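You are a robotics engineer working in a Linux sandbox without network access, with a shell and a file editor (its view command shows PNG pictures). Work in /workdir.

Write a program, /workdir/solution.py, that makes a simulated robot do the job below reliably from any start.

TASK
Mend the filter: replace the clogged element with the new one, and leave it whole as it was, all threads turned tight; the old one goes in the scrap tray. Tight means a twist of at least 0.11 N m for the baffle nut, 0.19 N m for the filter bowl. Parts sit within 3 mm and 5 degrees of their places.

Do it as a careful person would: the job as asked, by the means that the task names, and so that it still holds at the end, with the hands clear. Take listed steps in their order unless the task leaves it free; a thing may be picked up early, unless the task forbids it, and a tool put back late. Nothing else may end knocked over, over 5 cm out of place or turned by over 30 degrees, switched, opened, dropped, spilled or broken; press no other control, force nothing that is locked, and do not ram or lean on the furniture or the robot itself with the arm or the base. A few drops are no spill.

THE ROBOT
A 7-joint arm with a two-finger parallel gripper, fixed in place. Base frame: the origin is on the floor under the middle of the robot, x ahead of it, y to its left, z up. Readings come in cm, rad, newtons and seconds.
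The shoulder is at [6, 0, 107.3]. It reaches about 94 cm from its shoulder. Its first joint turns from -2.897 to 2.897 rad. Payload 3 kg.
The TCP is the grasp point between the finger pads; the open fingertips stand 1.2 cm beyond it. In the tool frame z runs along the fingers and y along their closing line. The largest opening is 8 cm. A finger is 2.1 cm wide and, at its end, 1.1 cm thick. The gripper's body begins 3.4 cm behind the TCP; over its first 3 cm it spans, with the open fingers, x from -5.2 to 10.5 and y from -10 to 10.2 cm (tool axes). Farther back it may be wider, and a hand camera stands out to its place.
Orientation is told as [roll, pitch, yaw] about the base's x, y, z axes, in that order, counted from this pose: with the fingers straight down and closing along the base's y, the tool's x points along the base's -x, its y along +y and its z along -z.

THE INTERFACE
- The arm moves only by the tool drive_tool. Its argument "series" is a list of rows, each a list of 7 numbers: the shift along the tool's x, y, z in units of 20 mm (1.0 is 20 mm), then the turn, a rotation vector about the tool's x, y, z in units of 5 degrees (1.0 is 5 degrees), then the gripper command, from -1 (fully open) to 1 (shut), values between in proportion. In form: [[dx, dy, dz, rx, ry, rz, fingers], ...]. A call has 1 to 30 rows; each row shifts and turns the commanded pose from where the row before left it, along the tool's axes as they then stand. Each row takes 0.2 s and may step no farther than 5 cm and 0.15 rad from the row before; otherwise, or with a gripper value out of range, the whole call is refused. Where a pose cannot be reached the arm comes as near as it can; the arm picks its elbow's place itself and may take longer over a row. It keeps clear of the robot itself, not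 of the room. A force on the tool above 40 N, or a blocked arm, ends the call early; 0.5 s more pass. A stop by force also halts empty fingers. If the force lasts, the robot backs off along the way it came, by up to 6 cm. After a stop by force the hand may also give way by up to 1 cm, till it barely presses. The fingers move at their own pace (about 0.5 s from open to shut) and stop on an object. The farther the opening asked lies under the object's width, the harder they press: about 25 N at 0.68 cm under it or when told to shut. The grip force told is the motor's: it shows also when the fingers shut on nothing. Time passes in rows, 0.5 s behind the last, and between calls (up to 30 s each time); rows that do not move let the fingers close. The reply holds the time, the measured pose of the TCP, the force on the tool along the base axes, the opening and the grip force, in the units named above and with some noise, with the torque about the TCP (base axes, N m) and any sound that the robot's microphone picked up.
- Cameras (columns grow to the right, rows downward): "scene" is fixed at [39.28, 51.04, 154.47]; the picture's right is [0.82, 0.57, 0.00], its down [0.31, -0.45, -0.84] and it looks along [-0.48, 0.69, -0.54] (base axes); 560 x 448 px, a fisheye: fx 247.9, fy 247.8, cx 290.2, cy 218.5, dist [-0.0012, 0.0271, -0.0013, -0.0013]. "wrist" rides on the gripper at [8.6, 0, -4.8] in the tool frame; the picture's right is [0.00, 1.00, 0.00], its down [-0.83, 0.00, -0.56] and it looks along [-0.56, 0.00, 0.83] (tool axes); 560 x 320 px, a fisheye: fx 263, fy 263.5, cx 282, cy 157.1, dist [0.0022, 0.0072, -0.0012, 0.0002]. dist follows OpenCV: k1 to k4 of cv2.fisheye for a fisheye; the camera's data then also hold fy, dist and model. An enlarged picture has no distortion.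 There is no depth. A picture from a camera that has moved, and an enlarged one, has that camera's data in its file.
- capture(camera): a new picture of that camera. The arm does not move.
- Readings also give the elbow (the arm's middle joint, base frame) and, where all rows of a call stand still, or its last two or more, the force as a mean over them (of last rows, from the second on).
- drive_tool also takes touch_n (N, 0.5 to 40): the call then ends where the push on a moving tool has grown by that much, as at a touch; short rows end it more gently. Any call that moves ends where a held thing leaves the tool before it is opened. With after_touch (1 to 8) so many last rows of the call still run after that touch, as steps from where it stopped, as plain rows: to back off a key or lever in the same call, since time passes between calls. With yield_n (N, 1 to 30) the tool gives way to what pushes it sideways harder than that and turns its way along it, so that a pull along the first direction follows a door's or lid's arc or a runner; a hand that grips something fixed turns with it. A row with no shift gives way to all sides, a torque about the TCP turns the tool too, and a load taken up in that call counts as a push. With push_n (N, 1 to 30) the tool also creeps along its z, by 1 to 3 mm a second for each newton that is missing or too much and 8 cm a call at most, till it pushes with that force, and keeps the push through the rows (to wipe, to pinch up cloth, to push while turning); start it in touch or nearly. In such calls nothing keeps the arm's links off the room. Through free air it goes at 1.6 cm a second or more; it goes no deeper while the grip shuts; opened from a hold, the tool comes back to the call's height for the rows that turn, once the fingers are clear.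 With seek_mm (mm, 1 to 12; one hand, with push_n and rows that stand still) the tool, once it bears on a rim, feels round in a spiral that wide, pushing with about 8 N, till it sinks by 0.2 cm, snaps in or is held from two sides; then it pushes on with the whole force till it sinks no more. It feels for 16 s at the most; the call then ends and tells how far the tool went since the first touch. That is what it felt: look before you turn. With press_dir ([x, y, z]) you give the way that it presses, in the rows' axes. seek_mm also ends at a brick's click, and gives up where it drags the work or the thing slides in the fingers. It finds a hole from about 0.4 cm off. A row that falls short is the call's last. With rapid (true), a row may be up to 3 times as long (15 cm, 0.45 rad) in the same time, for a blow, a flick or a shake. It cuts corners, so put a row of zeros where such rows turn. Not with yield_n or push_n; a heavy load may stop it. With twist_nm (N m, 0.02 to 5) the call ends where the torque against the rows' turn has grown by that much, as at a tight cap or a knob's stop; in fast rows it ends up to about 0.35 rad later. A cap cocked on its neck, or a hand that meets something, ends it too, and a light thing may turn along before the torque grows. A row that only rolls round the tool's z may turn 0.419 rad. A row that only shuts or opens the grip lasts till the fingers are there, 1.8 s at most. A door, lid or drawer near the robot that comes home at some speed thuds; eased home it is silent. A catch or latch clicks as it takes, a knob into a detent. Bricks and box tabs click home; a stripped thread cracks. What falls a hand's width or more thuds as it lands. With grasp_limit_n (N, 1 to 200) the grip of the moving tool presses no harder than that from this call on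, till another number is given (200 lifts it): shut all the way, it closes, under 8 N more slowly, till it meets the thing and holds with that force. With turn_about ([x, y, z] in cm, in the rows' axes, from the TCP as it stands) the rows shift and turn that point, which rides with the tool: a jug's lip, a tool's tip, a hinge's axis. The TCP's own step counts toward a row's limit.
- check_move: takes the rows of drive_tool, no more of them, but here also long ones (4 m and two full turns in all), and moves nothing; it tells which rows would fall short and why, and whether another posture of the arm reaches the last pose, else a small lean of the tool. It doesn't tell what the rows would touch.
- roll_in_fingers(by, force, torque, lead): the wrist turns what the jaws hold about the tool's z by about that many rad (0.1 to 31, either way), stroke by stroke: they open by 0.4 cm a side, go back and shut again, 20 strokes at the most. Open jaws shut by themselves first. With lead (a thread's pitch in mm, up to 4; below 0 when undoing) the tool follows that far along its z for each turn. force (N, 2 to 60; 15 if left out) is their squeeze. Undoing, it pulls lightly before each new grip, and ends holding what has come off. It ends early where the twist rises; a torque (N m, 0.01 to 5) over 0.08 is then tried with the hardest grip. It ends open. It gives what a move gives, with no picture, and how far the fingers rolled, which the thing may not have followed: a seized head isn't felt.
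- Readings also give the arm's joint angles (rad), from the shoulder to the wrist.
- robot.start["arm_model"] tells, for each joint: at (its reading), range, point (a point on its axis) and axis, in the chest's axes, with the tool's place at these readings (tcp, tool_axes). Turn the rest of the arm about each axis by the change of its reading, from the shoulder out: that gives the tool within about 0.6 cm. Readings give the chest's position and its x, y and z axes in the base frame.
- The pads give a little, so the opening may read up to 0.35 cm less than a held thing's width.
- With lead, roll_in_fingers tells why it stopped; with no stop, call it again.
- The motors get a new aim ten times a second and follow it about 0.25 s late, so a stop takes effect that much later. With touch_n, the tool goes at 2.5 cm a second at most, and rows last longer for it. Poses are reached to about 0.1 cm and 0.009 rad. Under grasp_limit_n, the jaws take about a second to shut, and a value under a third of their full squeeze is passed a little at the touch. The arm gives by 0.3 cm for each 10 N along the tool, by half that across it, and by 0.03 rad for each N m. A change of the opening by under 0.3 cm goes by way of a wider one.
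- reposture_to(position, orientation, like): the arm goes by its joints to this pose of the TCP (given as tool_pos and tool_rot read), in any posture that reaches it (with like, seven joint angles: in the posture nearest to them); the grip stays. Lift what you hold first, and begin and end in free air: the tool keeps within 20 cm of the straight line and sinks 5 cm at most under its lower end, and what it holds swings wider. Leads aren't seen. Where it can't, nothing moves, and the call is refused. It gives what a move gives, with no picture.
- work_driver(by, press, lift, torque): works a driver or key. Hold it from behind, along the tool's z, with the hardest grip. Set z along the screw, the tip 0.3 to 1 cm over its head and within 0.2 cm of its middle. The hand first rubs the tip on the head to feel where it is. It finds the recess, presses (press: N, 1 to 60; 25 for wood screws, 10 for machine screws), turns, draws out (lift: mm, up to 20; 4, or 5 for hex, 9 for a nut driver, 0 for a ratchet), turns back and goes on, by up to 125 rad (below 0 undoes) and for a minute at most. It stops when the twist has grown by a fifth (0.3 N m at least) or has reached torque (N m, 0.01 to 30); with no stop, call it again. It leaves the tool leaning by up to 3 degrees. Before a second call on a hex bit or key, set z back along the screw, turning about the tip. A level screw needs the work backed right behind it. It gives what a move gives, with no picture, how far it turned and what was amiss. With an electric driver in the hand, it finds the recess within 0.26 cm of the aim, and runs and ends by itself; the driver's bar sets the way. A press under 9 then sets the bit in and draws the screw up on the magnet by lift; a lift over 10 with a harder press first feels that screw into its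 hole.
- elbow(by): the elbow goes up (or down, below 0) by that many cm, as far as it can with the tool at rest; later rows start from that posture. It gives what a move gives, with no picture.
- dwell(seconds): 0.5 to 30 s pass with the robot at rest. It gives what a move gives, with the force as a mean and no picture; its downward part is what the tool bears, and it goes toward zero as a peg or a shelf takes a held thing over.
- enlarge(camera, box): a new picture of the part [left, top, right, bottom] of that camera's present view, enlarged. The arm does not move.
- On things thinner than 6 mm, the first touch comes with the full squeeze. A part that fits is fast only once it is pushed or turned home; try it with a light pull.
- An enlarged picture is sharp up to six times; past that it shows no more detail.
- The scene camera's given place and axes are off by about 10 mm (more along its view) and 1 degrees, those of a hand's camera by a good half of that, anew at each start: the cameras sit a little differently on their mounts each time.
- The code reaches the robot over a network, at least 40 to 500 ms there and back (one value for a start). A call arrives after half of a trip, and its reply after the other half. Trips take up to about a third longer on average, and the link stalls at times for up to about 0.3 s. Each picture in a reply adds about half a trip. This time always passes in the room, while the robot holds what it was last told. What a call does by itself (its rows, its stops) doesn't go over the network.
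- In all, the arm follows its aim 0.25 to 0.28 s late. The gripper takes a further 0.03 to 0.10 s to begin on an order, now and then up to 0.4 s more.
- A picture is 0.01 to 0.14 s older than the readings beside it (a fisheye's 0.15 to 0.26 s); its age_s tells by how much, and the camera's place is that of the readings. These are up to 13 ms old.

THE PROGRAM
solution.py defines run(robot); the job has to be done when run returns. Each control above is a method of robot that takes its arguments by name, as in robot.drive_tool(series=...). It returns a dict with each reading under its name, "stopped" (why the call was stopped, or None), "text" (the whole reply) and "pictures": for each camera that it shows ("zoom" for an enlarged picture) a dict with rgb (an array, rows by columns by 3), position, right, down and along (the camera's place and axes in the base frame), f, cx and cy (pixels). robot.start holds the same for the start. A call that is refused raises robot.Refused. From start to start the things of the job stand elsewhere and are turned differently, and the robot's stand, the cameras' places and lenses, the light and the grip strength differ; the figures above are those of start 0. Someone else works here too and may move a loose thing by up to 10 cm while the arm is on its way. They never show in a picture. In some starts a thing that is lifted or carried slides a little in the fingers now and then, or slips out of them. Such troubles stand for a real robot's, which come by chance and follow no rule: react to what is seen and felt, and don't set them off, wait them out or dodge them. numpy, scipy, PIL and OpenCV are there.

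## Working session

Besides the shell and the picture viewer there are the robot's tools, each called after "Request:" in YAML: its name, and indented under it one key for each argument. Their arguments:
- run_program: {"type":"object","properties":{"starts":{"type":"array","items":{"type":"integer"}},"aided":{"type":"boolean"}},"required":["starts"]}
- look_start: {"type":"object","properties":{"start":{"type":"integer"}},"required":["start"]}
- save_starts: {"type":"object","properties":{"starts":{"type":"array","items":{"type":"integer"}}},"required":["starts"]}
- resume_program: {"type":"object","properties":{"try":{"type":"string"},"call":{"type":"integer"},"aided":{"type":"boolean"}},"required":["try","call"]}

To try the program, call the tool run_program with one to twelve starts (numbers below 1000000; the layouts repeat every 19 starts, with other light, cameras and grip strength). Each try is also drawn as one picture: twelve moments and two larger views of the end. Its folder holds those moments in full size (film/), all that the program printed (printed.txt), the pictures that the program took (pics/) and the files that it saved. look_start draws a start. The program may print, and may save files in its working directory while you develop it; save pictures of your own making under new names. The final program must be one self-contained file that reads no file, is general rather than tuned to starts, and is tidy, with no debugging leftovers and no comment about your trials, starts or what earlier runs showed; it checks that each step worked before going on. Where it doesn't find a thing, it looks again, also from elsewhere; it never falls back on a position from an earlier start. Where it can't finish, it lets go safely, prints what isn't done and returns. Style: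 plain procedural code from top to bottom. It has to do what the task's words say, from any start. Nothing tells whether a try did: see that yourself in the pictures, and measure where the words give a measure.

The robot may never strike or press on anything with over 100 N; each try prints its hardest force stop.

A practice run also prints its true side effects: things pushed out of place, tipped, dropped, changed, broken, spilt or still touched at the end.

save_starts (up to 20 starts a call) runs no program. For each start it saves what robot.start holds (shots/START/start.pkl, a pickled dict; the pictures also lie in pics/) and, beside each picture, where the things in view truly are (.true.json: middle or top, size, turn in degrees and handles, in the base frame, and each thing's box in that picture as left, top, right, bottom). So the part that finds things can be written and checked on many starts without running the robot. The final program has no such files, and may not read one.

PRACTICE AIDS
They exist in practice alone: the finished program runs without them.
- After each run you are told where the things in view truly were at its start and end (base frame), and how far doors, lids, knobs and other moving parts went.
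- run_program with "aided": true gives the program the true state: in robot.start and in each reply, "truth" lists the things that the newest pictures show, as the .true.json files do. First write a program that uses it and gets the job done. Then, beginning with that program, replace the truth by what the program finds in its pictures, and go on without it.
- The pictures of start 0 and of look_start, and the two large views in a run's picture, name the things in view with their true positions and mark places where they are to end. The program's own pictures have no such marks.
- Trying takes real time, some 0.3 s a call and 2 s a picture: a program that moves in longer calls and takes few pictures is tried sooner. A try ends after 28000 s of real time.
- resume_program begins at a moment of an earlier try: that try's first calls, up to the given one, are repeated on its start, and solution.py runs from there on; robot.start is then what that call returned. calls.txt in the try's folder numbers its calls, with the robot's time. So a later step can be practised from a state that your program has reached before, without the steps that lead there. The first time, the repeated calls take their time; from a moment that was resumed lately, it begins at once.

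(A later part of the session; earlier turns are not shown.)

```bash
cd /workdir && cat dev/src/4_job.py; cat dev/hooks.py dev/build.sh dev/l.sh dev/sh.py
```

```text
# ---------------------------------------------------------------- picking and placing

PITCHES = np.arange(-9, 14) * 0.09


def stretch(point, axes):
    """Roughly how far the wrist is from the shoulder at a pose."""
    inward = SHOULDER - point
    wrist = point - 20.7 * axes[:, 2] + 8.8 * unit(inward - axes[:, 2] * (inward @ axes[:, 2]))
    return np.linalg.norm(wrist - SHOULDER)


def strain(point, yaw, pitch):
    """A cost for poses that are far out or near the end of the last joint."""
    return max(0, stretch(point, tool_axes(yaw, pitch)) - 68) * 0.1 + 0.03 * abs(yaw - bearing(point) - 0.3)


def first_in_reach(robot, options):
    """The cheapest of the (cost, point, yaw, pitch, ...) that the arm can reach."""
    for option in sorted(options, key=lambda option: option[0])[:40]:
        if in_reach(robot, *option[1:4]):
            return option[1:]
    return None


def plan_grasp(robot, name):
    """A clear grasp (point, yaw, pitch, opening); for a lying part, one from which it can be stood up."""
    part, (foot, axis), blocks = PARTS[name], room["parts"][name], obstacles(but=name)
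    lying = abs(axis[2]) < 0.7
    if lying:
        turns = [(side + turn, abs(turn)) for side in (0, np.pi) for turn in (0, 0.35, -0.35)]
        turns += [(np.pi / 2, 2.0), (-np.pi / 2, 2.0)] * (part["length"] < 6)
    else:
        turns = [(turn, 0) for turn in np.arange(0, 2 * np.pi, np.pi / 12)]
    standing = [pitch for pitch in PITCHES
                if clearance([], room["base"] + 50 * FLAT + (part["grip"] + 0.3) * UP, tool_axes(np.pi / 2, pitch), 8)[1] > 0]
    options = []
    for turn, cost in turns:
        yaw = wrist_yaw(turn + (np.arctan2(axis[1], axis[0]) if lying else bearing(foot)), foot)
        for pitch in PITCHES[1::2] if axis[2] > 0.7 else PITCHES:
            axes = tool_axes(yaw, pitch)
            point = foot + axis * (part["grip"] + 0.3 * (axis @ axes[:, 2] > -0.99))
            if cost == 2.0 or axis[2] < -0.7:
                point = middle_of(name)
            point[2] = max(point[2], floor_at(point) + 0.35 + 1.2 * np.cos(pitch) + 1.05 * abs(np.sin(pitch)))
            opening = min(8.0, 2 * np.abs((skin(name, foot, axis) - point) @ axes[:, 1]).max() + 1.8)
            beside, below = clearance(blocks, point, axes, opening)
            if min(beside, below) <= 0 or stretch(point, axes) > 73:
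                continue
            if axis[2] > 0.7:
                effort = 0.6 * (abs(pitch) > 0.01) + 0.5 * abs(pitch)
            else:
                upright = pitch - np.arctan2(axis @ heading(yaw)[0], axis[2])
                effort = 2 * np.abs(upright - np.array(standing)).min() + 0.25 * (pitch ** 2 + min(upright ** 2, 2))
            options.append((cost + effort + strain(point, yaw, pitch) + 0.4 * max(0, 1.5 - beside) ** 2,
                            point, yaw, pitch, opening))
    grasp = first_in_reach(robot, options)
    if grasp is None:
        raise Setback(f"there is no way to grasp the {name} where it lies")
    return grasp


def still_there(robot, name):
    """Look at a part from close by, and correct its pose if it is seen where it was."""
    score, foot, axis = refine(for_part(look(robot), name), name, *room["parts"][name])
    if score < 0.5 or apart(foot, room["parts"][name][0]) > 0.6 + 0.08 * PARTS[name]["length"]:
        return False
    room["parts"][name] = foot, axis
    return True


def take_hold(robot, name, foot, axis):
    """Shut the fingers on a part that is between them, which centres it. Tells whether they hold it."""
    part = PARTS[name]
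    set_fingers(robot, 0)
    if not part["width"] - 0.7 < arm["gap"] < part["width"] + 1.5:
        return False
    middle = (foot + axis * part["length"] / 2 - arm["point"]) @ arm["axes"] * [1, 0, 1]
    axis = axis @ arm["axes"]
    axis = unit(axis * ([1, 0, 1] if abs(axis[1]) < 0.7 else [0, 1, 0]))
    arm["held"] = dict(name=name, foot=middle - axis * part["length"] / 2, axis=axis)
    room["parts"].pop(name, None)
    return True


def pick(robot, name):
    """Find a loose part and take it, looking again from just above it in case it has been moved."""
    doubted = room["base"]
    for _ in range(6):
        if not locate(robot, name):
            raise Setback(f"the {name} was not found")
        point, yaw, pitch, opening = plan_grasp(robot, name)
        rise = skin(name, *room["parts"][name])[:, 2].max() + 3.2 - point[2] - 8 * min(pitch, 0)
        before = middle_of(name)
        travel(robot, point + (rise + 2) * UP, yaw, pitch)
        set_fingers(robot, opening)
        move(robot, point + rise * UP)
        if not still_there(robot, name) and apart(before, doubted) > 0.5:
            doubted = before
            continue
        point = point + (middle_of(name) - before) * FLAT
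        settle(robot, point + rise * UP, yaw, pitch)
        if not move(robot, point, touch=4) and take_hold(robot, name, *room["parts"][name]):
            move(robot, arm["aim"][0] + 1.5 * UP, touch=10)
            return
        set_fingers(robot, opening)
        move(robot, point + rise * UP)
    raise Setback(f"the {name} could not be grasped")


def free_places():
    """Open places on the bench near the filter, the best first."""
    points = lattice(room["base"], heading(room["yaw"]), 30, 30, 2.0).reshape(-1, 3)
    space = np.minimum(distance_to(obstacles(), points), [inside_bench(point) - 3 for point in points])
    merit = np.minimum(space, 8) - 0.15 * apart(points, room["base"]) - 0.5 * np.maximum(apart(points, SHOULDER) - 70, 0)
    for foot, _ in room["parts"].values():
        merit -= 0.6 * np.maximum(15 - apart(points, foot), 0)
    return [points[i] for i in np.argsort(-merit) if space[i] > 3.5 and not in_tray(points[i])]


def put_down(robot, places):
    """Set the held part down at the first place that will do, as nearly upright as the hand can bring it."""
    held, blocks = arm["held"], obstacles()
    name, opening = held["name"], min(8.0, arm["gap"] + 2.2)
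    for place in places[:12]:
        options = []
        for yaw in bearing(place) + np.arange(-1.5, 3.3, 0.3):
            for pitch in PITCHES:
                axes = tool_axes(yaw, pitch)
                axis = axes @ held["axis"]
                foot = place * FLAT + (floor_at(place) + foot_height(name, axis)) * UP
                point = foot - axes @ held["foot"]
                beside, below = clearance(blocks, point, axes, opening)
                if beside > 0.3 and below > -0.4 and stretch(point, axes) < 73:
                    cost = 3 * np.arccos(np.clip(axis[2], -1, 1)) + 0.4 * max(0, 2 - beside) + strain(point, yaw, pitch)
                    options.append((cost + 0.05 * abs(yaw - aim_now()[1]), point - min(below, 0) * UP, yaw, pitch,
                                    foot, below))
        plan = first_in_reach(robot, options)
        if plan:
            break
    else:
        raise Setback(f"there is no place to put the {name} down")
    point, yaw, pitch, foot, below = plan
    travel(robot, point + 3 * UP, yaw, pitch)
    move(robot, point - np.clip(below, 0, 0.6) * UP, touch=2.5)
    set_fingers(robot, arm["gap"] + 0.6)
    set_fingers(robot, opening)
    room["parts"][name] = foot * FLAT + floor_at(foot) * UP, UP
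    move(robot, arm["aim"][0] + 4 * UP)


def fetch(robot, name):
    """End with a part upright in an upright hand; one that lies or is awkward to get is stood in the open first."""
    for _ in range(5):
        pick(robot, name)
        if arm["held"]["axis"][2] < -0.99 and arm["axes"][2, 2] < -0.99:
            return
        put_down(robot, free_places())
    raise Setback(f"the {name} could not be stood up")


# ---------------------------------------------------------------- work on the filter

def grip_point(name, above=0.0):
    return room["base"] + (PARTS[name]["seat"] + PARTS[name]["grip"] + above) * UP


def regrip(robot, name, turn, above):
    """Open, turn the wrist, centre on the filter's axis and shut. Tells whether the part is in the fingers."""
    yaw = bearing(room["base"]) + turn
    set_fingers(robot, PARTS[name]["width"] + 1.6)
    spin(robot, yaw - aim_now()[1])
    settle(robot, grip_point(name, above), yaw)
    return take_hold(robot, name, room["base"] + (PARTS[name]["seat"] + above) * UP, UP)


def reach_for_fitted(robot, name, turn):
    """Bring the open fingers down round a part on the filter."""
    yaw, part = bearing(room["base"]) + turn, PARTS[name]
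    over = grip_point(name, part["length"] - part["grip"] + 3)
    travel(robot, over + 2 * UP, yaw)
    set_fingers(robot, 2 * part["radius"] + 2)
    settle(robot, over, yaw)
    if move(robot, grip_point(name), touch=6):
        raise Setback(f"the fingers met something on their way to the {name}")


def is_fast(robot):
    """Pull lightly at the held part. If it comes along, it stays 0.6 cm higher."""
    point = arm["aim"][0]
    for _ in range(3):
        if move(robot, arm["aim"][0] + 0.2 * UP, touch=5) or arm["force"][2] < -4:
            move(robot, point)
            return True
    return False


def unscrew(robot, name):
    """Turn a part off its thread and end holding it. Tells whether it was there at all."""
    stroke = YAW_HIGH - YAW_LOW
    rise = PARTS[name]["lead"] * stroke / (2 * np.pi)
    for count in range(20):
        if not regrip(robot, name, YAW_LOW, min(count * rise, THREAD)):
            return False
        move(robot, arm["aim"][0] + 0.08 * UP)
        spin(robot, stroke, rise, twist_nm=1.0)
        if not is_fast(robot):
            return True
    raise Setback(f"the {name} does not come off")


def tighten(robot, name):
    """Turn on in small steps. Tells whether the wanted twist was felt twice."""
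    felt = 0
    for _ in range(14):
        felt += spin(robot, -0.05)["moment"][2] > PARTS[name]["tight"]
        if felt == 2:
            return True
    return False


def lower_onto_filter(robot, name, above):
    """Bring the held part over the filter's axis and down until it bears, at about that height over its seat."""
    yaw = bearing(room["base"]) + (YAW_HIGH if "lead" in PARTS[name] else 0)
    point = room["base"] + (PARTS[name]["seat"] + above) * UP - tool_axes(yaw) @ arm["held"]["foot"]
    top = max(b["top"] for b in filter_blocks())
    over = point + (top + 2.2 - PARTS[name]["seat"] - above) * UP
    travel(robot, over, yaw)
    settle(robot, over, yaw)
    if over[2] - point[2] > 3:
        if move(robot, point + 2 * UP, touch=3):
            raise Setback(f"the {name} caught on the filter")
        settle(robot, point + 2 * UP, yaw)
    if not move(robot, point - 0.8 * UP, touch=3):
        raise Setback(f"the {name} did not meet its seat")


def take_off(robot, name):
    """Take a part off the filter and set it down: the old element in the tray, the others on the bench."""
    if name not in room["fitted"]:
        if locate(robot, name):
            return
        room["fitted"].append(name)
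    if name == OLD:
        find_tray(robot)
    reach_for_fitted(robot, name, 0 if name == OLD else YAW_LOW)
    if not (regrip(robot, name, 0, 0) if name == OLD else unscrew(robot, name)):
        room["fitted"].remove(name)
        raise Setback(f"the {name} is not on the filter")
    room["fitted"].remove(name)
    top = room["base"][2] + max(b["top"] for b in filter_blocks())
    if move(robot, arm["aim"][0] * FLAT + (top + 1.5 - arm["held"]["foot"] @ arm["axes"][2]) * UP, touch=12):
        room["fitted"].append(name)
        raise Setback(f"the {name} caught on its way up")
    put_down(robot, [room["tray"][0]] if name == OLD else free_places())


def scrap(robot, name):
    """See that the old element is in the tray, and bring it there if it is not."""
    for _ in range(4):
        find_tray(robot)
        if not locate(robot, name):
            raise Setback(f"the {name} was not found")
        if in_tray(middle_of(name), 0.8):
            return
        pick(robot, name)
        put_down(robot, [room["tray"][0]])
    raise Setback(f"the {name} does not stay in the tray")


def off_seat(robot, name):
    """How far a part on the filter seems to be from its seat, in two views; infinite if it isn't seen there."""
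    foot, misses = room["base"] + PARTS[name]["seat"] * UP, []
    middle = foot + PARTS[name]["length"] / 2 * UP
    for turn in (0, 1.5):
        travel(robot, *viewpoint(robot, middle, 17, turn, 0.6))
        score, seen, _ = match(for_part(look(robot), name), name, middle, [UP], 1.8, 0.05, floor=foot[2])
        misses.append(apart(seen, foot) if score > 0.35 else np.inf)
    return np.mean(misses)


def fit_element(robot, name):
    """Put the new element over the stud and see that it is down on its seat."""
    if name in room["parts"] and apart(room["parts"][name][0], room["base"]) < 3 and off_seat(robot, name) < 2:
        del room["parts"][name]
    else:
        fetch(robot, name)
        lower_onto_filter(robot, name, 0)
    room["fitted"].append(name)
    set_fingers(robot, 4.8)
    for turn in (1.5, 0, 1.5, None):
        if off_seat(robot, name) < 0.25:
            return
        if turn is not None:
            reach_for_fitted(robot, name, turn)
            if not regrip(robot, name, turn, 0.3):
                break
            move(robot, grip_point(name, -1.2), touch=5)
            set_fingers(robot, 4.8)
    room["fitted"].remove(name)
    room["parts"][name] = room["base"], UP
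    raise Setback(f"the {name} is not on its seat")


def screw_on(robot, name):
    """Start a part on its thread, run it down and turn it tight."""
    part, stroke = PARTS[name], YAW_HIGH - YAW_LOW
    fetch(robot, name)
    lower_onto_filter(robot, name, THREAD)
    for _ in range(3):
        drive(robot, [arm["aim"]] * 3, push_n=6, seek_mm=4)
        spin(robot, bearing(room["base"]) + YAW_LOW - aim_now()[1], rate=0.3, push_n=4, twist_nm=0.15)
        if is_fast(robot):
            break
        move(robot, arm["aim"][0] + 1.5 * UP)
        lower_onto_filter(robot, name, THREAD)
    else:
        raise Setback(f"the {name} does not take its thread")
    room["fitted"].append(name)
    sunk = part["lead"] * (bearing(room["base"]) + YAW_HIGH - aim_now()[1]) / (2 * np.pi)
    for _ in range(20):
        if not regrip(robot, name, YAW_HIGH, max(THREAD - sunk, 0)):
            room["fitted"].remove(name)
            raise Setback(f"the {name} fell off its thread")
        stopped = spin(robot, -stroke, -part["lead"] * stroke / (2 * np.pi), 0.25, twist_nm=0.4 * part["tight"])["stopped"]
        sunk += part["lead"] * (bearing(room["base"]) + YAW_HIGH - aim_now()[1]) / (2 * np.pi)
        if stopped and regrip(robot, name, 0.5, max(THREAD - sunk, 0)) and tighten(robot, name):
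            break
    else:
        raise Setback(f"the {name} does not get tight")
    if sunk < 0.7 * THREAD:
        unscrew(robot, name)
        room["fitted"].remove(name)
        raise Setback(f"the {name} jammed before the end of its thread")
    set_fingers(robot, 2 * part["radius"] + 2)
    move(robot, grip_point(name, 6))


# ---------------------------------------------------------------- the job

def clear_hand(robot):
    """Put down whatever is held, or leave it on the filter if it is fast there, and lift the hand."""
    try:
        if arm["held"] and arm["held"]["name"] not in room["fitted"]:
            put_down(robot, free_places())
    except Setback as trouble:
        print(f"while putting a part down: {trouble}")
        if arm["held"]:
            move(robot, arm["point"] * FLAT + (room["base"][2] + 2) * UP, touch=2.5)
    set_fingers(robot, max(arm["gap"] + 2, 5))
    if arm["point"][2] < room["base"][2] + 20:
        move(robot, arm["aim"][0] * FLAT + (room["base"][2] + 20) * UP, touch=15)


def attempt(robot, step, name):
    """Run a step, again if it meets a setback. Tells whether it worked."""
    for _ in range(5):
        try:
            step(robot, name)
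            return True
        except (Setback, robot.Refused) as trouble:
            print(f"{name}: {trouble}")
            clear_hand(robot)
    return False


def mend(robot):
    """Do the steps in their order. Gives the list of what is not done."""
    survey(robot)
    locate(robot, NEW)
    steps = [(take_off, BOWL, "take the bowl off"), (take_off, NUT, "take the baffle nut off"),
             (take_off, OLD, "take the clogged element out"), (scrap, OLD, None),
             (fit_element, NEW, "put the new element in"), (screw_on, NUT, "screw the baffle nut tight"),
             (screw_on, BOWL, "screw the bowl tight")]
    left = []
    for index, (step, name, words) in enumerate(steps):
        if not attempt(robot, step, name) and words:
            left = [words for _, _, words in steps[index:] if words]
            break
    if OLD in room["fitted"] or not attempt(robot, scrap, OLD):
        left.append("put the clogged element in the scrap tray")
    clear_hand(robot)
    return left


def run(robot):
    note(robot.start)
    lens = robot.start["pictures"]["wrist"]
    camera_axes = Rotation.from_matrix([lens["right"], lens["down"], lens["along"]]).as_matrix()
    arm.update(aim=(arm["point"], arm["axes"]), opening=8.0, held=None, lens=lens,
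               mount=((lens["position"] - arm["point"]) @ arm["axes"], camera_axes @ arm["axes"]))
    shade = np.log(lens["rgb"].reshape(-1, 3).astype(np.float32) + 10)
    arm["grey"] = np.median(shade - shade.mean(1, keepdims=True), axis=0)
    room.update(fitted=[OLD, NUT, BOWL], parts={})
    try:
        left = mend(robot)
    except (Setback, robot.Refused) as trouble:
        left = [f"the rest of the job ({trouble})"]
    print("Not done: " + "; ".join(left) if left else "The filter is mended.")


# ================================================================ practice hooks
import pickle as _pk, time as _tm, traceback as _tb, sys as _sys
np.set_printoptions(precision=2, suppress=True, linewidth=250)
_LOG = open('log.txt', 'w'); _PICS = open('shots.pkl', 'wb'); _D = dict(truth={}, clock=0, n=0, depth=0, drops=0)
def _log(*a): _LOG.write(' '.join(f'{x:.2f}' if isinstance(x, float) else str(x) for x in a) + '\n'); _LOG.flush()
_note, _look, _part_in, _run, _travel, _match = note, look, part_in, run, travel, match
def note(r):
    _note(r); _D['clock'] = r['clock']; _D['truth'].update({t['name']: t for t in r.get('truth', []) if 'centre' in t})
    h = arm.get('held'); t = _D['truth'].get(h['name']) if h else None
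    f = _sys._getframe(1); names = []
    while f and len(names) < 3:
        if f.f_code.co_name not in ('drive', 'wrapped', 'note'): names.append(f.f_code.co_name)
        f = f.f_back
    _log('   .', r['clock'], '<'.join(names), 'p', np.array(r['tool_pos']), 'r', np.array(r['tool_rot']), 'F', np.array(r['wrist_force']), 'Mz', r['moment'][2], 'g', r['finger_gap'], r['finger_force'],
         ('STOP ' + r['stopped'][:90]) if r['stopped'] else '', r.get('sound', '') or '', *[l for l in r['text'].split('\n') if 'hear' in l or 'thud' in l or 'crack' in l or 'click' in l],
         *(('| off', (np.array(t['centre']) - arm['point']) @ arm['axes'], 'est', h['foot'] + h['axis'] * PARTS[h['name']]['length'] / 2, 'tilt', t['tilt'], 'yaw', t['yaw']) if t else ()))
    return r
def look(robot, *a, **k):
    pic = _look(robot, *a, **k); _D['n'] += 1; pic['n'] = _D['n']
    _pk.dump(dict(n=_D['n'], by=_sys._getframe(1).f_code.co_name, pic={k: v for k, v in pic.items() if k not in ('log', 'valid')}, gap=arm['gap'], grey=arm['grey'], mount=arm['mount'],
                  room=dict(room), truth=dict(_D['truth']), fresh=_D.get('fresh'), clock=_D['clock']), _PICS); _PICS.flush()
    return pic
_refine = refine
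def refine(*a):
    r = _refine(*a); _D['fits'].append(r); t = _D['truth'].get(a[1])
    if _sys._getframe(1).f_code.co_name == 'still_there': _log(' NEAR pic', a[0]['n'], a[1], r[0], *(('err', r[1] + r[2] * PARTS[a[1]]['length'] / 2 - t['centre']) if t else ()))
    return r
def part_in(pic, name, centre, radius):
    t0 = _tm.process_time(); _D['fits'] = []; r = _part_in(pic, name, centre, radius); t = _D['truth'].get(name)
    fits = sorted(_D['fits'], key=lambda f: -f[0]); L = PARTS[name]['length']
    _log(' SEE', _D['clock'], 'pic', pic['n'], name, 'rad', radius, 'cpu', _tm.process_time() - t0, 'OK' if r else 'NONE', 'scores', [(round(f[0], 2), round(np.degrees(np.arccos(f[2][2])))) for f in fits[:4]],
         *(('at', fits[0][1] + fits[0][2] * L / 2, 'yaw', np.degrees(np.arctan2(fits[0][2][1], fits[0][2][0]))) if fits else ()),
         *(('err', fits[0][1] + fits[0][2] * L / 2 - t['centre'], 'true tilt', t['tilt'], t['yaw']) if t and fits else ()))
    return r
def _wrap(fn):
    f = globals()[fn]
    def wrapped(*a, **k):
        _log('>' * (_D['depth'] + 1), _D['clock'], fn, *[x for x in a if isinstance(x, (str, float, int))]); _D['depth'] += 1
        try: r = f(*a, **k)
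        except Exception as e: _log('!!', _D['clock'], fn, type(e).__name__, e); raise
        finally: _D['depth'] -= 1
        if fn in ('plan_grasp', 'off_seat', 'still_there', 'is_fast', 'tighten'): _log('  =', fn, r)
        if fn == 'survey': _log('  = room', room['base'], np.degrees(room['yaw']), 'true', _D['truth'].get(BOWL, {}).get('centre'), 'tray', room['tray'], 'leaflet', [(b['centre'], b['axes'][0]) for b in room['leaflet']])
        return r
    globals()[fn] = wrapped
for _f in 'survey search_filter calibrate find_tray locate plan_grasp still_there pick put_down fetch unscrew tighten lower_onto_filter take_off scrap off_seat fit_element screw_on clear_hand'.split(): _wrap(_f)
_DROPS = []
def travel(robot, point, yaw, pitch=0.0):
    h = arm['held']
    if h and _DROPS and h['name'] == _DROPS[0][0]:
        _, height, tilt = _DROPS.pop(0); rng = np.random.default_rng(int(arm['point'][0] * 100) % 1000 + 1000)
        a = rng.uniform(0, 2 * np.pi); place = room['base'] + rng.uniform(7, 14) * heading(room['yaw'] + np.pi + rng.uniform(-1.7, 1.7))[0]
        _travel(robot, place + (height + PARTS[h['name']]['grip']) * UP, bearing(place) + rng.uniform(-1, 2), tilt)
        _log('DROP', h['name']); set_fingers(robot, 8); note(robot.dwell(seconds=2))
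        room['parts'][h['name']] = arm['point'] * FLAT + room['base'] * UP, UP
        raise Setback('dropped for practice')
    _travel(robot, point, yaw, pitch)
class _Spy:
    def __init__(s, r): s.r = r
    def __getattr__(s, n):
        f = getattr(s.r, n)
        if n not in ('capture', 'enlarge'): return f
        def g(**k):
            r = f(**k); T = {t['name']: t for t in r.get('truth', []) if 'centre' in t}; _D['truth'].update(T); _D['fresh'] = list(T); return r
        return g
def run(robot):
    _DROPS.extend(DROPS(robot.start['tool_pos']))
    try: _run(_Spy(robot))
    except Exception: _log(_tb.format_exc()); print(_tb.format_exc()[-600:])
    _log('END', _D['clock'], _D['truth'])
#!/bin/bash
# build.sh [DROPS]  -> with hooks;  build.sh final -> plain
cd /workdir; cat dev/src/[1-4]_*.py > dev/main.py
if [ "$1" = final ]; then cp dev/main.py solution.py; else (cat dev/main.py; echo "DROPS = lambda p: ${1:-[]}"; cat dev/hooks.py) > solution.py; fi
python3 -m py_compile solution.py
#!/bin/bash
sed 's/clogged element/old/; s/new element/new/; s/baffle nut/nut/; s/filter bowl/bowl/; s/np.float64//g; s/^   \. //; s/stopped in row [0-9]*: //; s/; the comm[^|]*//; s/the force on the tool changed by as much as was asked/touch/; s/\(\.[0-9][0-9]\)[0-9]*/\1/g; s/  */ /g; s/<attempt//; s/<mend//; s/ est \[[^]]*\]//'
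import sys; sys.path.insert(0,'dev')
import pickle, numpy as np, cv2, main as m
from mont import mont
np.set_printoptions(precision=2,suppress=True,linewidth=200)
def shots(run):
    out={}
    with open(f'runs/{run}/shots.pkl','rb') as f:
        while True:
            try: k=pickle.load(f); out[k['n']]=k
            except Exception: return out
def setup(k):
    m.room.clear(); m.room.update(k['room']); p=k['pic']
    m.arm.update(point=p['tool'][0],axes=p['tool'][1],gap=k['gap'],grey=k['grey'],mount=k['mount']); return m.prepare(p)
if __name__=='__main__':
    L=[]
    for a in sys.argv[3:]:
        run,ns=a.split(':'); S=shots(run)
        for n in ns.split(','): L.append((255*(S[int(n)]['pic']['rgb']/255.)**.7).astype(np.uint8))
    mont(L,int(sys.argv[1]),'pics/r.png',float(sys.argv[2]))
```

```bash
cd /workdir && ls runs | tail -30; for s in 1 5 7 12 16; do echo "=== $s"; cat runs/015_start$s/printed.txt | head -30; done; ls runs/015_start1; cat dev/t3.py
```

```text
002_start1
003_start0
004_start0
005_start0
006_start0
007_start3
008_start3
009_start3
010_start3
011_start4
012_start5
012_start6
012_start7
012_start9
013_start1
014_start1
014_start11
014_start2
014_start7
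015_start1
015_start12
015_start13
015_start16
015_start2
015_start3
015_start5
015_start7
=== 1
filter bowl: dropped for practice
filter bowl: the filter bowl is not on the filter
filter bowl: the filter bowl is not on the filter
filter bowl: the filter bowl is not on the filter
filter bowl: the filter bowl is not on the filter
Not done: take the bowl off; take the baffle nut off; take the clogged element out; put the new element in; screw the baffle nut tight; screw the bowl tight; put the clogged element in the scrap tray
=== 5
filter bowl: dropped for practice
baffle nut: dropped for practice
clogged element: dropped for practice
new element: there is no way to grasp the new element where it lies
new element: there is no way to grasp the new element where it lies
new element: there is no way to grasp the new element where it lies
new element: there is no way to grasp the new element where it lies
new element: there is no way to grasp the new element where it lies
Not done: put the new element in; screw the baffle nut tight; screw the bowl tight
=== 7
baffle nut: the baffle nut slipped out of the fingers
new element: the new element slipped out of the fingers
new element: there is no way to grasp the new element where it lies
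new element: there is no way to grasp the new element where it lies
new element: there is no way to grasp the new element where it lies
new element: there is no way to grasp the new element where it lies
Not done: put the new element in; screw the baffle nut tight; screw the bowl tight
=== 12
filter bowl: dropped for practice
baffle nut: dropped for practice
clogged element: dropped for practice
new element: dropped for practice
new element: there is no way to grasp the new element where it lies
new element: there is no way to grasp the new element where it lies
new element: there is no way to grasp the new element where it lies
new element: there is no way to grasp the new element where it lies
Not done: put the new element in; screw the baffle nut tight; screw the bowl tight
=== 16
new element: the new element could not be stood up
new element: the new element could not be stood up
new element: the new element could not be stood up
new element: the new element could not be stood up
new element: the new element could not be stood up
Not done: put the new element in; screw the baffle nut tight; screw the bowl tight
calls.txt
film
film.png
log.txt
pics
printed.txt
shots.pkl
solution.py
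from sh import *
L=[]
for run,n in [('015_start1',14),('015_start1',16),('015_start1',18),('015_start12',14),('015_start3',13),('015_start3',37)]:
    k=shots(run)[n]; pic=setup(k); name=m.BOWL; t=k['truth'][name]; c=np.array(t['centre'])
    pic=m.for_part(pic,name)
    f=m.match(pic,name,c,m.leans(np.radians(t['tilt']),np.arange(0,6.28,.2)),1,.15); s,foot,axis=m.refine(pic,name,*f[1:])
    half=6.5; res=.05; pic['lin']=pic['rgb'].astype(np.float32)
    a=m.resample(pic,'lin',m.lattice(c,m.across(m.unit(c-pic['eye'])),half,half,res)); a/=np.median(a,(0,1))
    b=m.draw(name,foot,axis,pic['eye'],c,half,res); L+=[np.clip(x**.7*140,0,255).astype(np.uint8) for x in(a,b)]
mont(L,6,'pics/r.png',1.1)
```

```bash
cd /workdir && for s in 1 7; do echo "=== $s"; grep -v '^   \.' runs/015_start$s/log.txt | bash dev/l.sh | cut -c1-220 | head -90; done
```

```text
=== 1
> 0.00 survey
>> 0.00 search_filter
>> 8.70 calibrate
 = room [69.02 9.99 73.98] -0.08 true [69.0, 10.0, 84.2] tray (array([ 69.99, -17.07, 73.98]), (0.00)) leaflet [(array([99.66, 16.06, 73.98]), array([1. , 0.02, 0. ]))]
> 46.70 locate new
 SEE 53.70 pic 11 new rad 35 cpu 4.45 NONE scores []
 SEE 63.90 pic 12 new rad 35 cpu 4.13 OK scores [(0.8, 0), (0.8, 0), (0.41, 90), (0.41, 90)] at [82.69 12.72 75.98] yaw 0.00 err [ 0.09 -0.18 -0.02] true tilt 0 -36.00
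 SEE 73.70 pic 13 new rad 3 cpu 0.50 OK scores [(0.76, 0), (0.28, 90)] at [82.68 12.81 75.98] yaw 0.00 err [ 0.08 -0.09 -0.02] true tilt 0 -36.00
> 73.70 take_off bowl
>> 90.80 unscrew bowl
>> 169.20 put_down
DROP bowl
!! 182.40 put_down Setback dropped for practice
!! 182.40 take_off Setback dropped for practice
> 182.40 clear_hand
> 188.80 take_off bowl
>> 188.80 locate bowl
 SEE 194.00 pic 14 bowl rad 35 cpu 13.95 NONE scores [(0.49, 94), (0.4, 94), (0.4, 94), (0.4, 94)] at [50.08 -1.72 76.59] yaw -141.53 err [-0.22 -0.12 -0.01] true tilt 94 38.00
 SEE 213.80 pic 15 bowl rad 35 cpu 17.61 NONE scores [(0.45, 94), (0.45, 94), (0.45, 94), (0.36, 94)] at [50.2 -1.64 76.59] yaw -143.06 err [-0.1 -0.04 -0.01] true tilt 94 38.00
 SEE 236.90 pic 16 bowl rad 35 cpu 16.04 NONE scores [(0.54, 94), (0.54, 94), (0.54, 94), (0.38, 94)] at [50.21 -1.75 76.59] yaw -141.53 err [-0.09 -0.15 -0.01] true tilt 94 38.00
 SEE 258.70 pic 17 bowl rad 35 cpu 20.04 OK scores [(0.61, 94), (0.6, 94), (0.6, 94), (0.6, 94)] at [50.01 -1.3 76.59] yaw -144.20 err [-0.29 0.3 -0.01] true tilt 94 38.00
 SEE 282.90 pic 18 bowl rad 3 cpu 0.97 NONE scores [(0.54, 94), (0.16, 0)] at [50.08 -1.62 76.59] yaw -141.53 err [-0.22 -0.02 -0.01] true tilt 94 38.00
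 SEE 296.40 pic 19 bowl rad 35 cpu 12.25 OK scores [(0.57, 94), (0.57, 94), (0.57, 94), (0.57, 94)] at [50.51 -1.54 76.58] yaw -138.47 err [ 0.21 0.06 -0.02] true tilt 94 38.00
 SEE 313.20 pic 20 bowl rad 3 cpu 0.97 NONE scores [(0.52, 94), (0.33, 0)] at [50.33 -1.6 76.59] yaw -140.00 err [ 0.03 -0. -0.01] true tilt 94 38.00
 SEE 321.30 pic 21 bowl rad 35 cpu 4.99 NONE scores []
 SEE 331.90 pic 22 bowl rad 35 cpu 13.25 NONE scores [(0.51, 94), (0.51, 94), (0.51, 94), (0.38, 94)] at [50.14 -1.77 76.59] yaw -141.53 err [-0.16 -0.17 -0.01] true tilt 94 38.00
>> 357.20 unscrew bowl
!! 363.90 take_off Setback the bowl is not on the filter
> 363.90 clear_hand
> 372.10 take_off bowl
>> 372.10 locate bowl
 SEE 378.70 pic 23 bowl rad 35 cpu 10.85 NONE scores [(0.21, 94), (0.21, 94), (0.21, 94), (0.16, 94)] at [67.48 -8.95 77.12] yaw 5.73 err [17.18 -7.35 0.52] true tilt 94 38.00
 SEE 395.20 pic 24 bowl rad 35 cpu 8.19 NONE scores [(0.51, 94), (0.51, 94), (0.51, 94), (0.36, 0)] at [50.41 -1.6 76.59] yaw -140.00 err [ 0.11 0. -0.01] true tilt 94 38.00
 SEE 409.10 pic 25 bowl rad 35 cpu 12.23 NONE scores [(0.52, 94), (0.52, 94), (0.52, 94), (0.37, 94)] at [50.17 -1.72 76.59] yaw -141.53 err [-0.13 -0.12 -0.01] true tilt 94 38.00
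 SEE 427.10 pic 26 bowl rad 35 cpu 14.99 OK scores [(0.63, 94), (0.63, 94), (0.63, 94), (0.63, 94)] at [50.04 -1.31 76.59] yaw -144.20 err [-0.26 0.29 -0.01] true tilt 94 38.00
 SEE 446.30 pic 27 bowl rad 3 cpu 0.90 NONE scores [(0.53, 94), (0.16, 0)] at [50.12 -1.65 76.59] yaw -140.00 err [-0.18 -0.05 -0.01] true tilt 94 38.00
 SEE 459.60 pic 28 bowl rad 35 cpu 13.27 OK scores [(0.56, 94), (0.56, 94), (0.56, 94), (0.56, 94)] at [50.42 -1.53 76.58] yaw -138.47 err [ 0.12 0.07 -0.02] true tilt 94 38.00
 SEE 477.40 pic 29 bowl rad 3 cpu 1.14 NONE scores [(0.53, 94), (0.34, 0)] at [50.28 -1.58 76.59] yaw -140.00 err [-0.02 0.02 -0.01] true tilt 94 38.00
 SEE 486.00 pic 30 bowl rad 35 cpu 5.11 NONE scores []
 SEE 496.80 pic 31 bowl rad 35 cpu 12.70 NONE scores [(0.51, 94), (0.51, 94), (0.51, 94), (0.35, 94)] at [50.14 -1.77 76.59] yaw -141.53 err [-0.16 -0.17 -0.01] true tilt 94 38.00
>> 521.50 unscrew bowl
!! 527.10 take_off Setback the bowl is not on the filter
> 527.10 clear_hand
> 535.30 take_off bowl
>> 535.30 locate bowl
 SEE 541.90 pic 32 bowl rad 35 cpu 17.02 NONE scores [(0.21, 94), (0.21, 94), (0.21, 94), (0.17, 94)] at [67.41 -8.93 77.12] yaw 5.73 err [17.11 -7.33 0.52] true tilt 94 38.00
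 SEE 564.80 pic 33 bowl rad 35 cpu 12.06 NONE scores [(0.53, 94), (0.52, 94), (0.52, 94), (0.35, 0)] at [50.29 -1.6 76.59] yaw -140.00 err [-0.01 -0. -0.01] true tilt 94 38.00
 SEE 582.70 pic 34 bowl rad 35 cpu 19.05 NONE scores [(0.53, 94), (0.53, 94), (0.53, 94), (0.4, 94)] at [50.13 -1.75 76.59] yaw -141.53 err [-0.17 -0.15 -0.01] true tilt 94 38.00
 SEE 607.60 pic 35 bowl rad 35 cpu 21.59 OK scores [(0.63, 94), (0.63, 94), (0.63, 94), (0.63, 94)] at [50.06 -1.33 76.59] yaw -144.20 err [-0.24 0.27 -0.01] true tilt 94 38.00
 SEE 633.50 pic 36 bowl rad 3 cpu 1.33 NONE scores [(0.53, 94), (0.18, 0)] at [50.08 -1.62 76.59] yaw -141.53 err [-0.22 -0.02 -0.01] true tilt 94 38.00
 SEE 647.30 pic 37 bowl rad 35 cpu 12.08 OK scores [(0.55, 94), (0.55, 94), (0.55, 94), (0.55, 94)] at [50.36 -1.59 76.58] yaw -138.47 err [ 0.06 0.01 -0.02] true tilt 94 38.00
 SEE 664.00 pic 38 bowl rad 3 cpu 0.94 NONE scores [(0.52, 94), (0.33, 0)] at [50.32 -1.62 76.59] yaw -140.00 err [ 0.02 -0.02 -0.01] true tilt 94 38.00
 SEE 672.10 pic 39 bowl rad 35 cpu 3.87 NONE scores []
 SEE 681.50 pic 40 bowl rad 35 cpu 10.89 NONE scores [(0.51, 94), (0.51, 94), (0.51, 94), (0.33, 94)] at [50.12 -1.79 76.59] yaw -141.53 err [-0.18 -0.19 -0.01] true tilt 94 38.00
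>> 704.60 unscrew bowl
!! 711.40 take_off Setback the bowl is not on the filter
> 711.40 clear_hand
> 719.90 take_off bowl
>> 719.90 locate bowl
 SEE 726.50 pic 41 bowl rad 35 cpu 11.67 NONE scores [(0.21, 94), (0.21, 94), (0.21, 94), (0.16, 94)] at [67.44 -8.95 77.12] yaw 4.34 err [17.14 -7.35 0.52] true tilt 94 38.00
 SEE 744.10 pic 42 bowl rad 35 cpu 10.78 NONE scores [(0.53, 94), (0.53, 94), (0.53, 94), (0.37, 0)] at [50.37 -1.64 76.59] yaw -140.00 err [ 0.07 -0.04 -0.01] true tilt 94 38.00
 SEE 760.70 pic 43 bowl rad 35 cpu 13.22 NONE scores [(0.53, 94), (0.52, 94), (0.52, 94), (0.38, 94)] at [50.15 -1.76 76.59] yaw -141.53 err [-0.15 -0.16 -0.01] true tilt 94 38.00
 SEE 779.80 pic 44 bowl rad 35 cpu 20.80 OK scores [(0.61, 94), (0.61, 94), (0.61, 94), (0.61, 94)] at [50.04 -1.35 76.59] yaw -144.20 err [-0.26 0.25 -0.01] true tilt 94 38.00
 SEE 804.90 pic 45 bowl rad 3 cpu 1.33 NONE scores [(0.53, 94), (0.2, 0)] at [50.15 -1.58 76.59] yaw -140.00 err [-0.15 0.02 -0.01] true tilt 94 38.00
 SEE 818.90 pic 46 bowl rad 35 cpu 17.37 OK scores [(0.56, 94), (0.56, 94), (0.56, 94), (0.55, 94)] at [50.37 -1.61 76.58] yaw -138.47 err [ 0.07 -0.01 -0.02] true tilt 94 38.00
 SEE 840.90 pic 47 bowl rad 3 cpu 1.15 NONE scores [(0.52, 94), (0.33, 0)] at [50.31 -1.56 76.59] yaw -140.00 err [ 0.01 0.04 -0.01] true tilt 94 38.00
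 SEE 849.30 pic 48 bowl rad 35 cpu 6.37 NONE scores []
 SEE 861.40 pic 49 bowl rad 35 cpu 12.71 NONE scores [(0.5, 94), (0.5, 94), (0.5, 94), (0.33, 94)] at [50.13 -1.78 76.59] yaw -141.53 err [-0.17 -0.18 -0.01] true tilt 94 38.00
>> 886.40 unscrew bowl
!! 891.90 take_off Setback the bowl is not on the filter
> 891.90 clear_hand
> 900.10 clear_hand
END 902.80 {'new': {'name': 'new element', 'centre': [82.6, 12.9, 76.0], 'size': [2.8, 2.8, 4.0], 'yaw': -36.0, 'tilt': 0, 'foot_top_z': [74.0, 78.0]}, 'nut': {'name': 'baffle nut', 'centre': [69.0, 10.0, 84.5], 'size': 
=== 7
> 0.00 survey
>> 0.00 search_filter
>> 9.20 calibrate
 = room [34.63 55.88 74.04] 44.99 true [34.6, 55.9, 84.2] tray (array([54.61, 37.46, 74.04]), (0.79)) leaflet [(array([55.91, 84.93, 74.04]), array([0.76, 0.64, 0. ]))]
> 38.70 locate new
 SEE 44.10 pic 11 new rad 35 cpu 6.67 NONE scores [(0.34, 90), (0.34, 90), (0.34, 90), (0.34, 90)] at [26.96 80.53 75.44] yaw 58.85 err [ 0.66 -0.97 -0.56] true tilt 0 -25.00
 SEE 55.30 pic 12 new rad 35 cpu 4.39 OK scores [(0.84, 0), (0.84, 0), (0.84, 0), (0.28, 90)] at [26.53 81.43 76.04] yaw 0.00 err [ 0.23 -0.07 0.04] true tilt 0 -25.00
 SEE 63.30 pic 13 new rad 3 cpu 0.36 OK scores [(0.83, 0), (0.33, 90)] at [26.46 81.55 76.04] yaw 0.00 err [0.16 0.05 0.04] true tilt 0 -25.00
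> 63.30 take_off bowl
>> 77.70 unscrew bowl
>> 144.80 put_down
> 157.10 take_off nut
>> 171.80 unscrew nut
>> 295.60 put_down
!! 300.90 put_down Setback the nut slipped out of the fingers
!! 300.90 take_off Setback the nut slipped out of the fingers
> 300.90 clear_hand
> 313.70 take_off nut
>> 313.70 locate nut
 SEE 322.20 pic 14 nut rad 35 cpu 5.84 OK scores [(0.83, 0), (0.82, 0), (0.82, 0), (0.82, 0)] at [35.29 38.69 74.99] yaw 0.00 err [ 0.09 -0.01 0.09] true tilt 0 88.00
> 322.20 take_off old
>> 322.20 find_tray
>> 350.80 put_down
> 363.40 scrap old
>> 363.40 find_tray
>> 365.70 locate old
 SEE 368.90 pic 17 old rad 35 cpu 2.37 OK scores [(0.73, 0), (0.73, 0), (0.73, 0), (0.43, 90)] at [54.63 37.55 76.59] yaw 0.00 err [-0.07 -0.05 0.09] true tilt 0 -51.00
> 368.90 fit_element new
>> 368.90 fetch new
>>> 368.90 pick new
>>>> 368.90 locate new
 SEE 378.40 pic 18 new rad 35 cpu 3.87 OK scores [(0.87, 0), (0.86, 0), (0.86, 0), (0.86, 0)] at [26.29 81.32 76.04] yaw 0.00 err [-0.01 -0.18 0.04] true tilt 0 -25.00
>>>> 378.40 plan_grasp new
 = plan_grasp (array([26.29, 81.32, 77.14]), (1.84), (-0.54), (4.57))
>>>> 387.50 still_there new
 NEAR pic 19 new 0.74 err [ 0.09 -0.03 0.04]
 = still_there True
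>>> 398.40 put_down
!! 401.40 put_down Setback the new slipped out of the fingers
!! 401.40 fetch Setback the new slipped out of the fingers
!! 401.40 fit_element Setback the new slipped out of the fingers
> 401.40 clear_hand
> 407.50 fit_element new
>> 407.50 fetch new
>>> 407.50 pick new
>>>> 407.50 locate new
 SEE 412.00 pic 20 new rad 35 cpu 3.72 OK scores [(0.82, 90), (0.81, 90), (0.81, 90), (0.81, 90)] at [23.95 83.2 75.44] yaw 147.26 err [ 0.05 -0.1 0.04] true tilt 90 55.00
>>>> 412.00 plan_grasp new
!! 412.00 plan_grasp Setback there is no way to grasp the new where it lies
!! 412.00 pick Setback there is no way to grasp the new where it lies
!! 412.00 fetch Setback there is no way to grasp the new where it lies
!! 412.00 fit_element Setback there is no way to grasp the new where it lies
> 412.00 clear_hand
> 417.90 fit_element new
>> 417.90 fetch new
>>> 417.90 pick new
>>>> 417.90 locate new
 SEE 420.90 pic 21 new rad 35 cpu 3.39 OK scores [(0.78, 90), (0.78, 90), (0.78, 90), (0.78, 90)] at [23.98 83.15 75.44] yaw 147.01 err [ 0.08 -0.15 0.04] true tilt 90 55.00
>>>> 420.90 plan_grasp new
!! 420.90 plan_grasp Setback there is no way to grasp the new where it lies
!! 420.90 pick Setback there is no way to grasp the new where it lies
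!! 420.90 fetch Setback there is no way to grasp the new where it lies
!! 420.90 fit_element Setback there is no way to grasp the new where it lies
> 420.90 clear_hand
> 426.40 fit_element new
>> 426.40 fetch new
>>> 426.40 pick new
>>>> 426.40 locate new
 SEE 429.40 pic 22 new rad 35 cpu 3.90 OK scores [(0.81, 90), (0.81, 90), (0.81, 90), (0.81, 90)] at [23.92 83.18 75.44] yaw 147.01 err [ 0.02 -0.12 0.04] true tilt 90 55.00
>>>> 429.40 plan_grasp new
!! 429.40 plan_grasp Setback there is no way to grasp the new where it lies
!! 429.40 pick Setback there is no way to grasp the new where it lies
!! 429.40 fetch Setback there is no way to grasp the new where it lies
!! 429.40 fit_element Setback there is no way to grasp the new where it lies
> 429.40 clear_hand
> 435.40 fit_element new
>> 435.40 fetch new
>>> 435.40 pick new
>>>> 435.40 locate new
 SEE 438.40 pic 23 new rad 35 cpu 3.46 OK scores [(0.82, 90), (0.82, 90), (0.82, 90), (0.82, 90)] at [24.03 83.12 75.44] yaw 147.01 err [ 0.13 -0.18 0.04] true tilt 90 55.00
>>>> 438.40 plan_grasp new
!! 438.40 plan_grasp Setback there is no way to grasp the new where it lies
!! 438.40 pick Setback there is no way to grasp the new where it lies
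!! 438.40 fetch Setback there is no way to grasp the new where it lies
!! 438.40 fit_element Setback there is no way to grasp the new where it lies
> 438.40 clear_hand
> 444.00 scrap old
>> 444.00 find_tray
>> 448.20 locate old
 SEE 451.20 pic 25 old rad 35 cpu 2.40 OK scores [(0.75, 0), (0.75, 0), (0.75, 0), (0.75, 0)] at [54.7 37.54 76.59] yaw 0.00 err [ 0. -0.06 0.09] true tilt 0 -51.00
```

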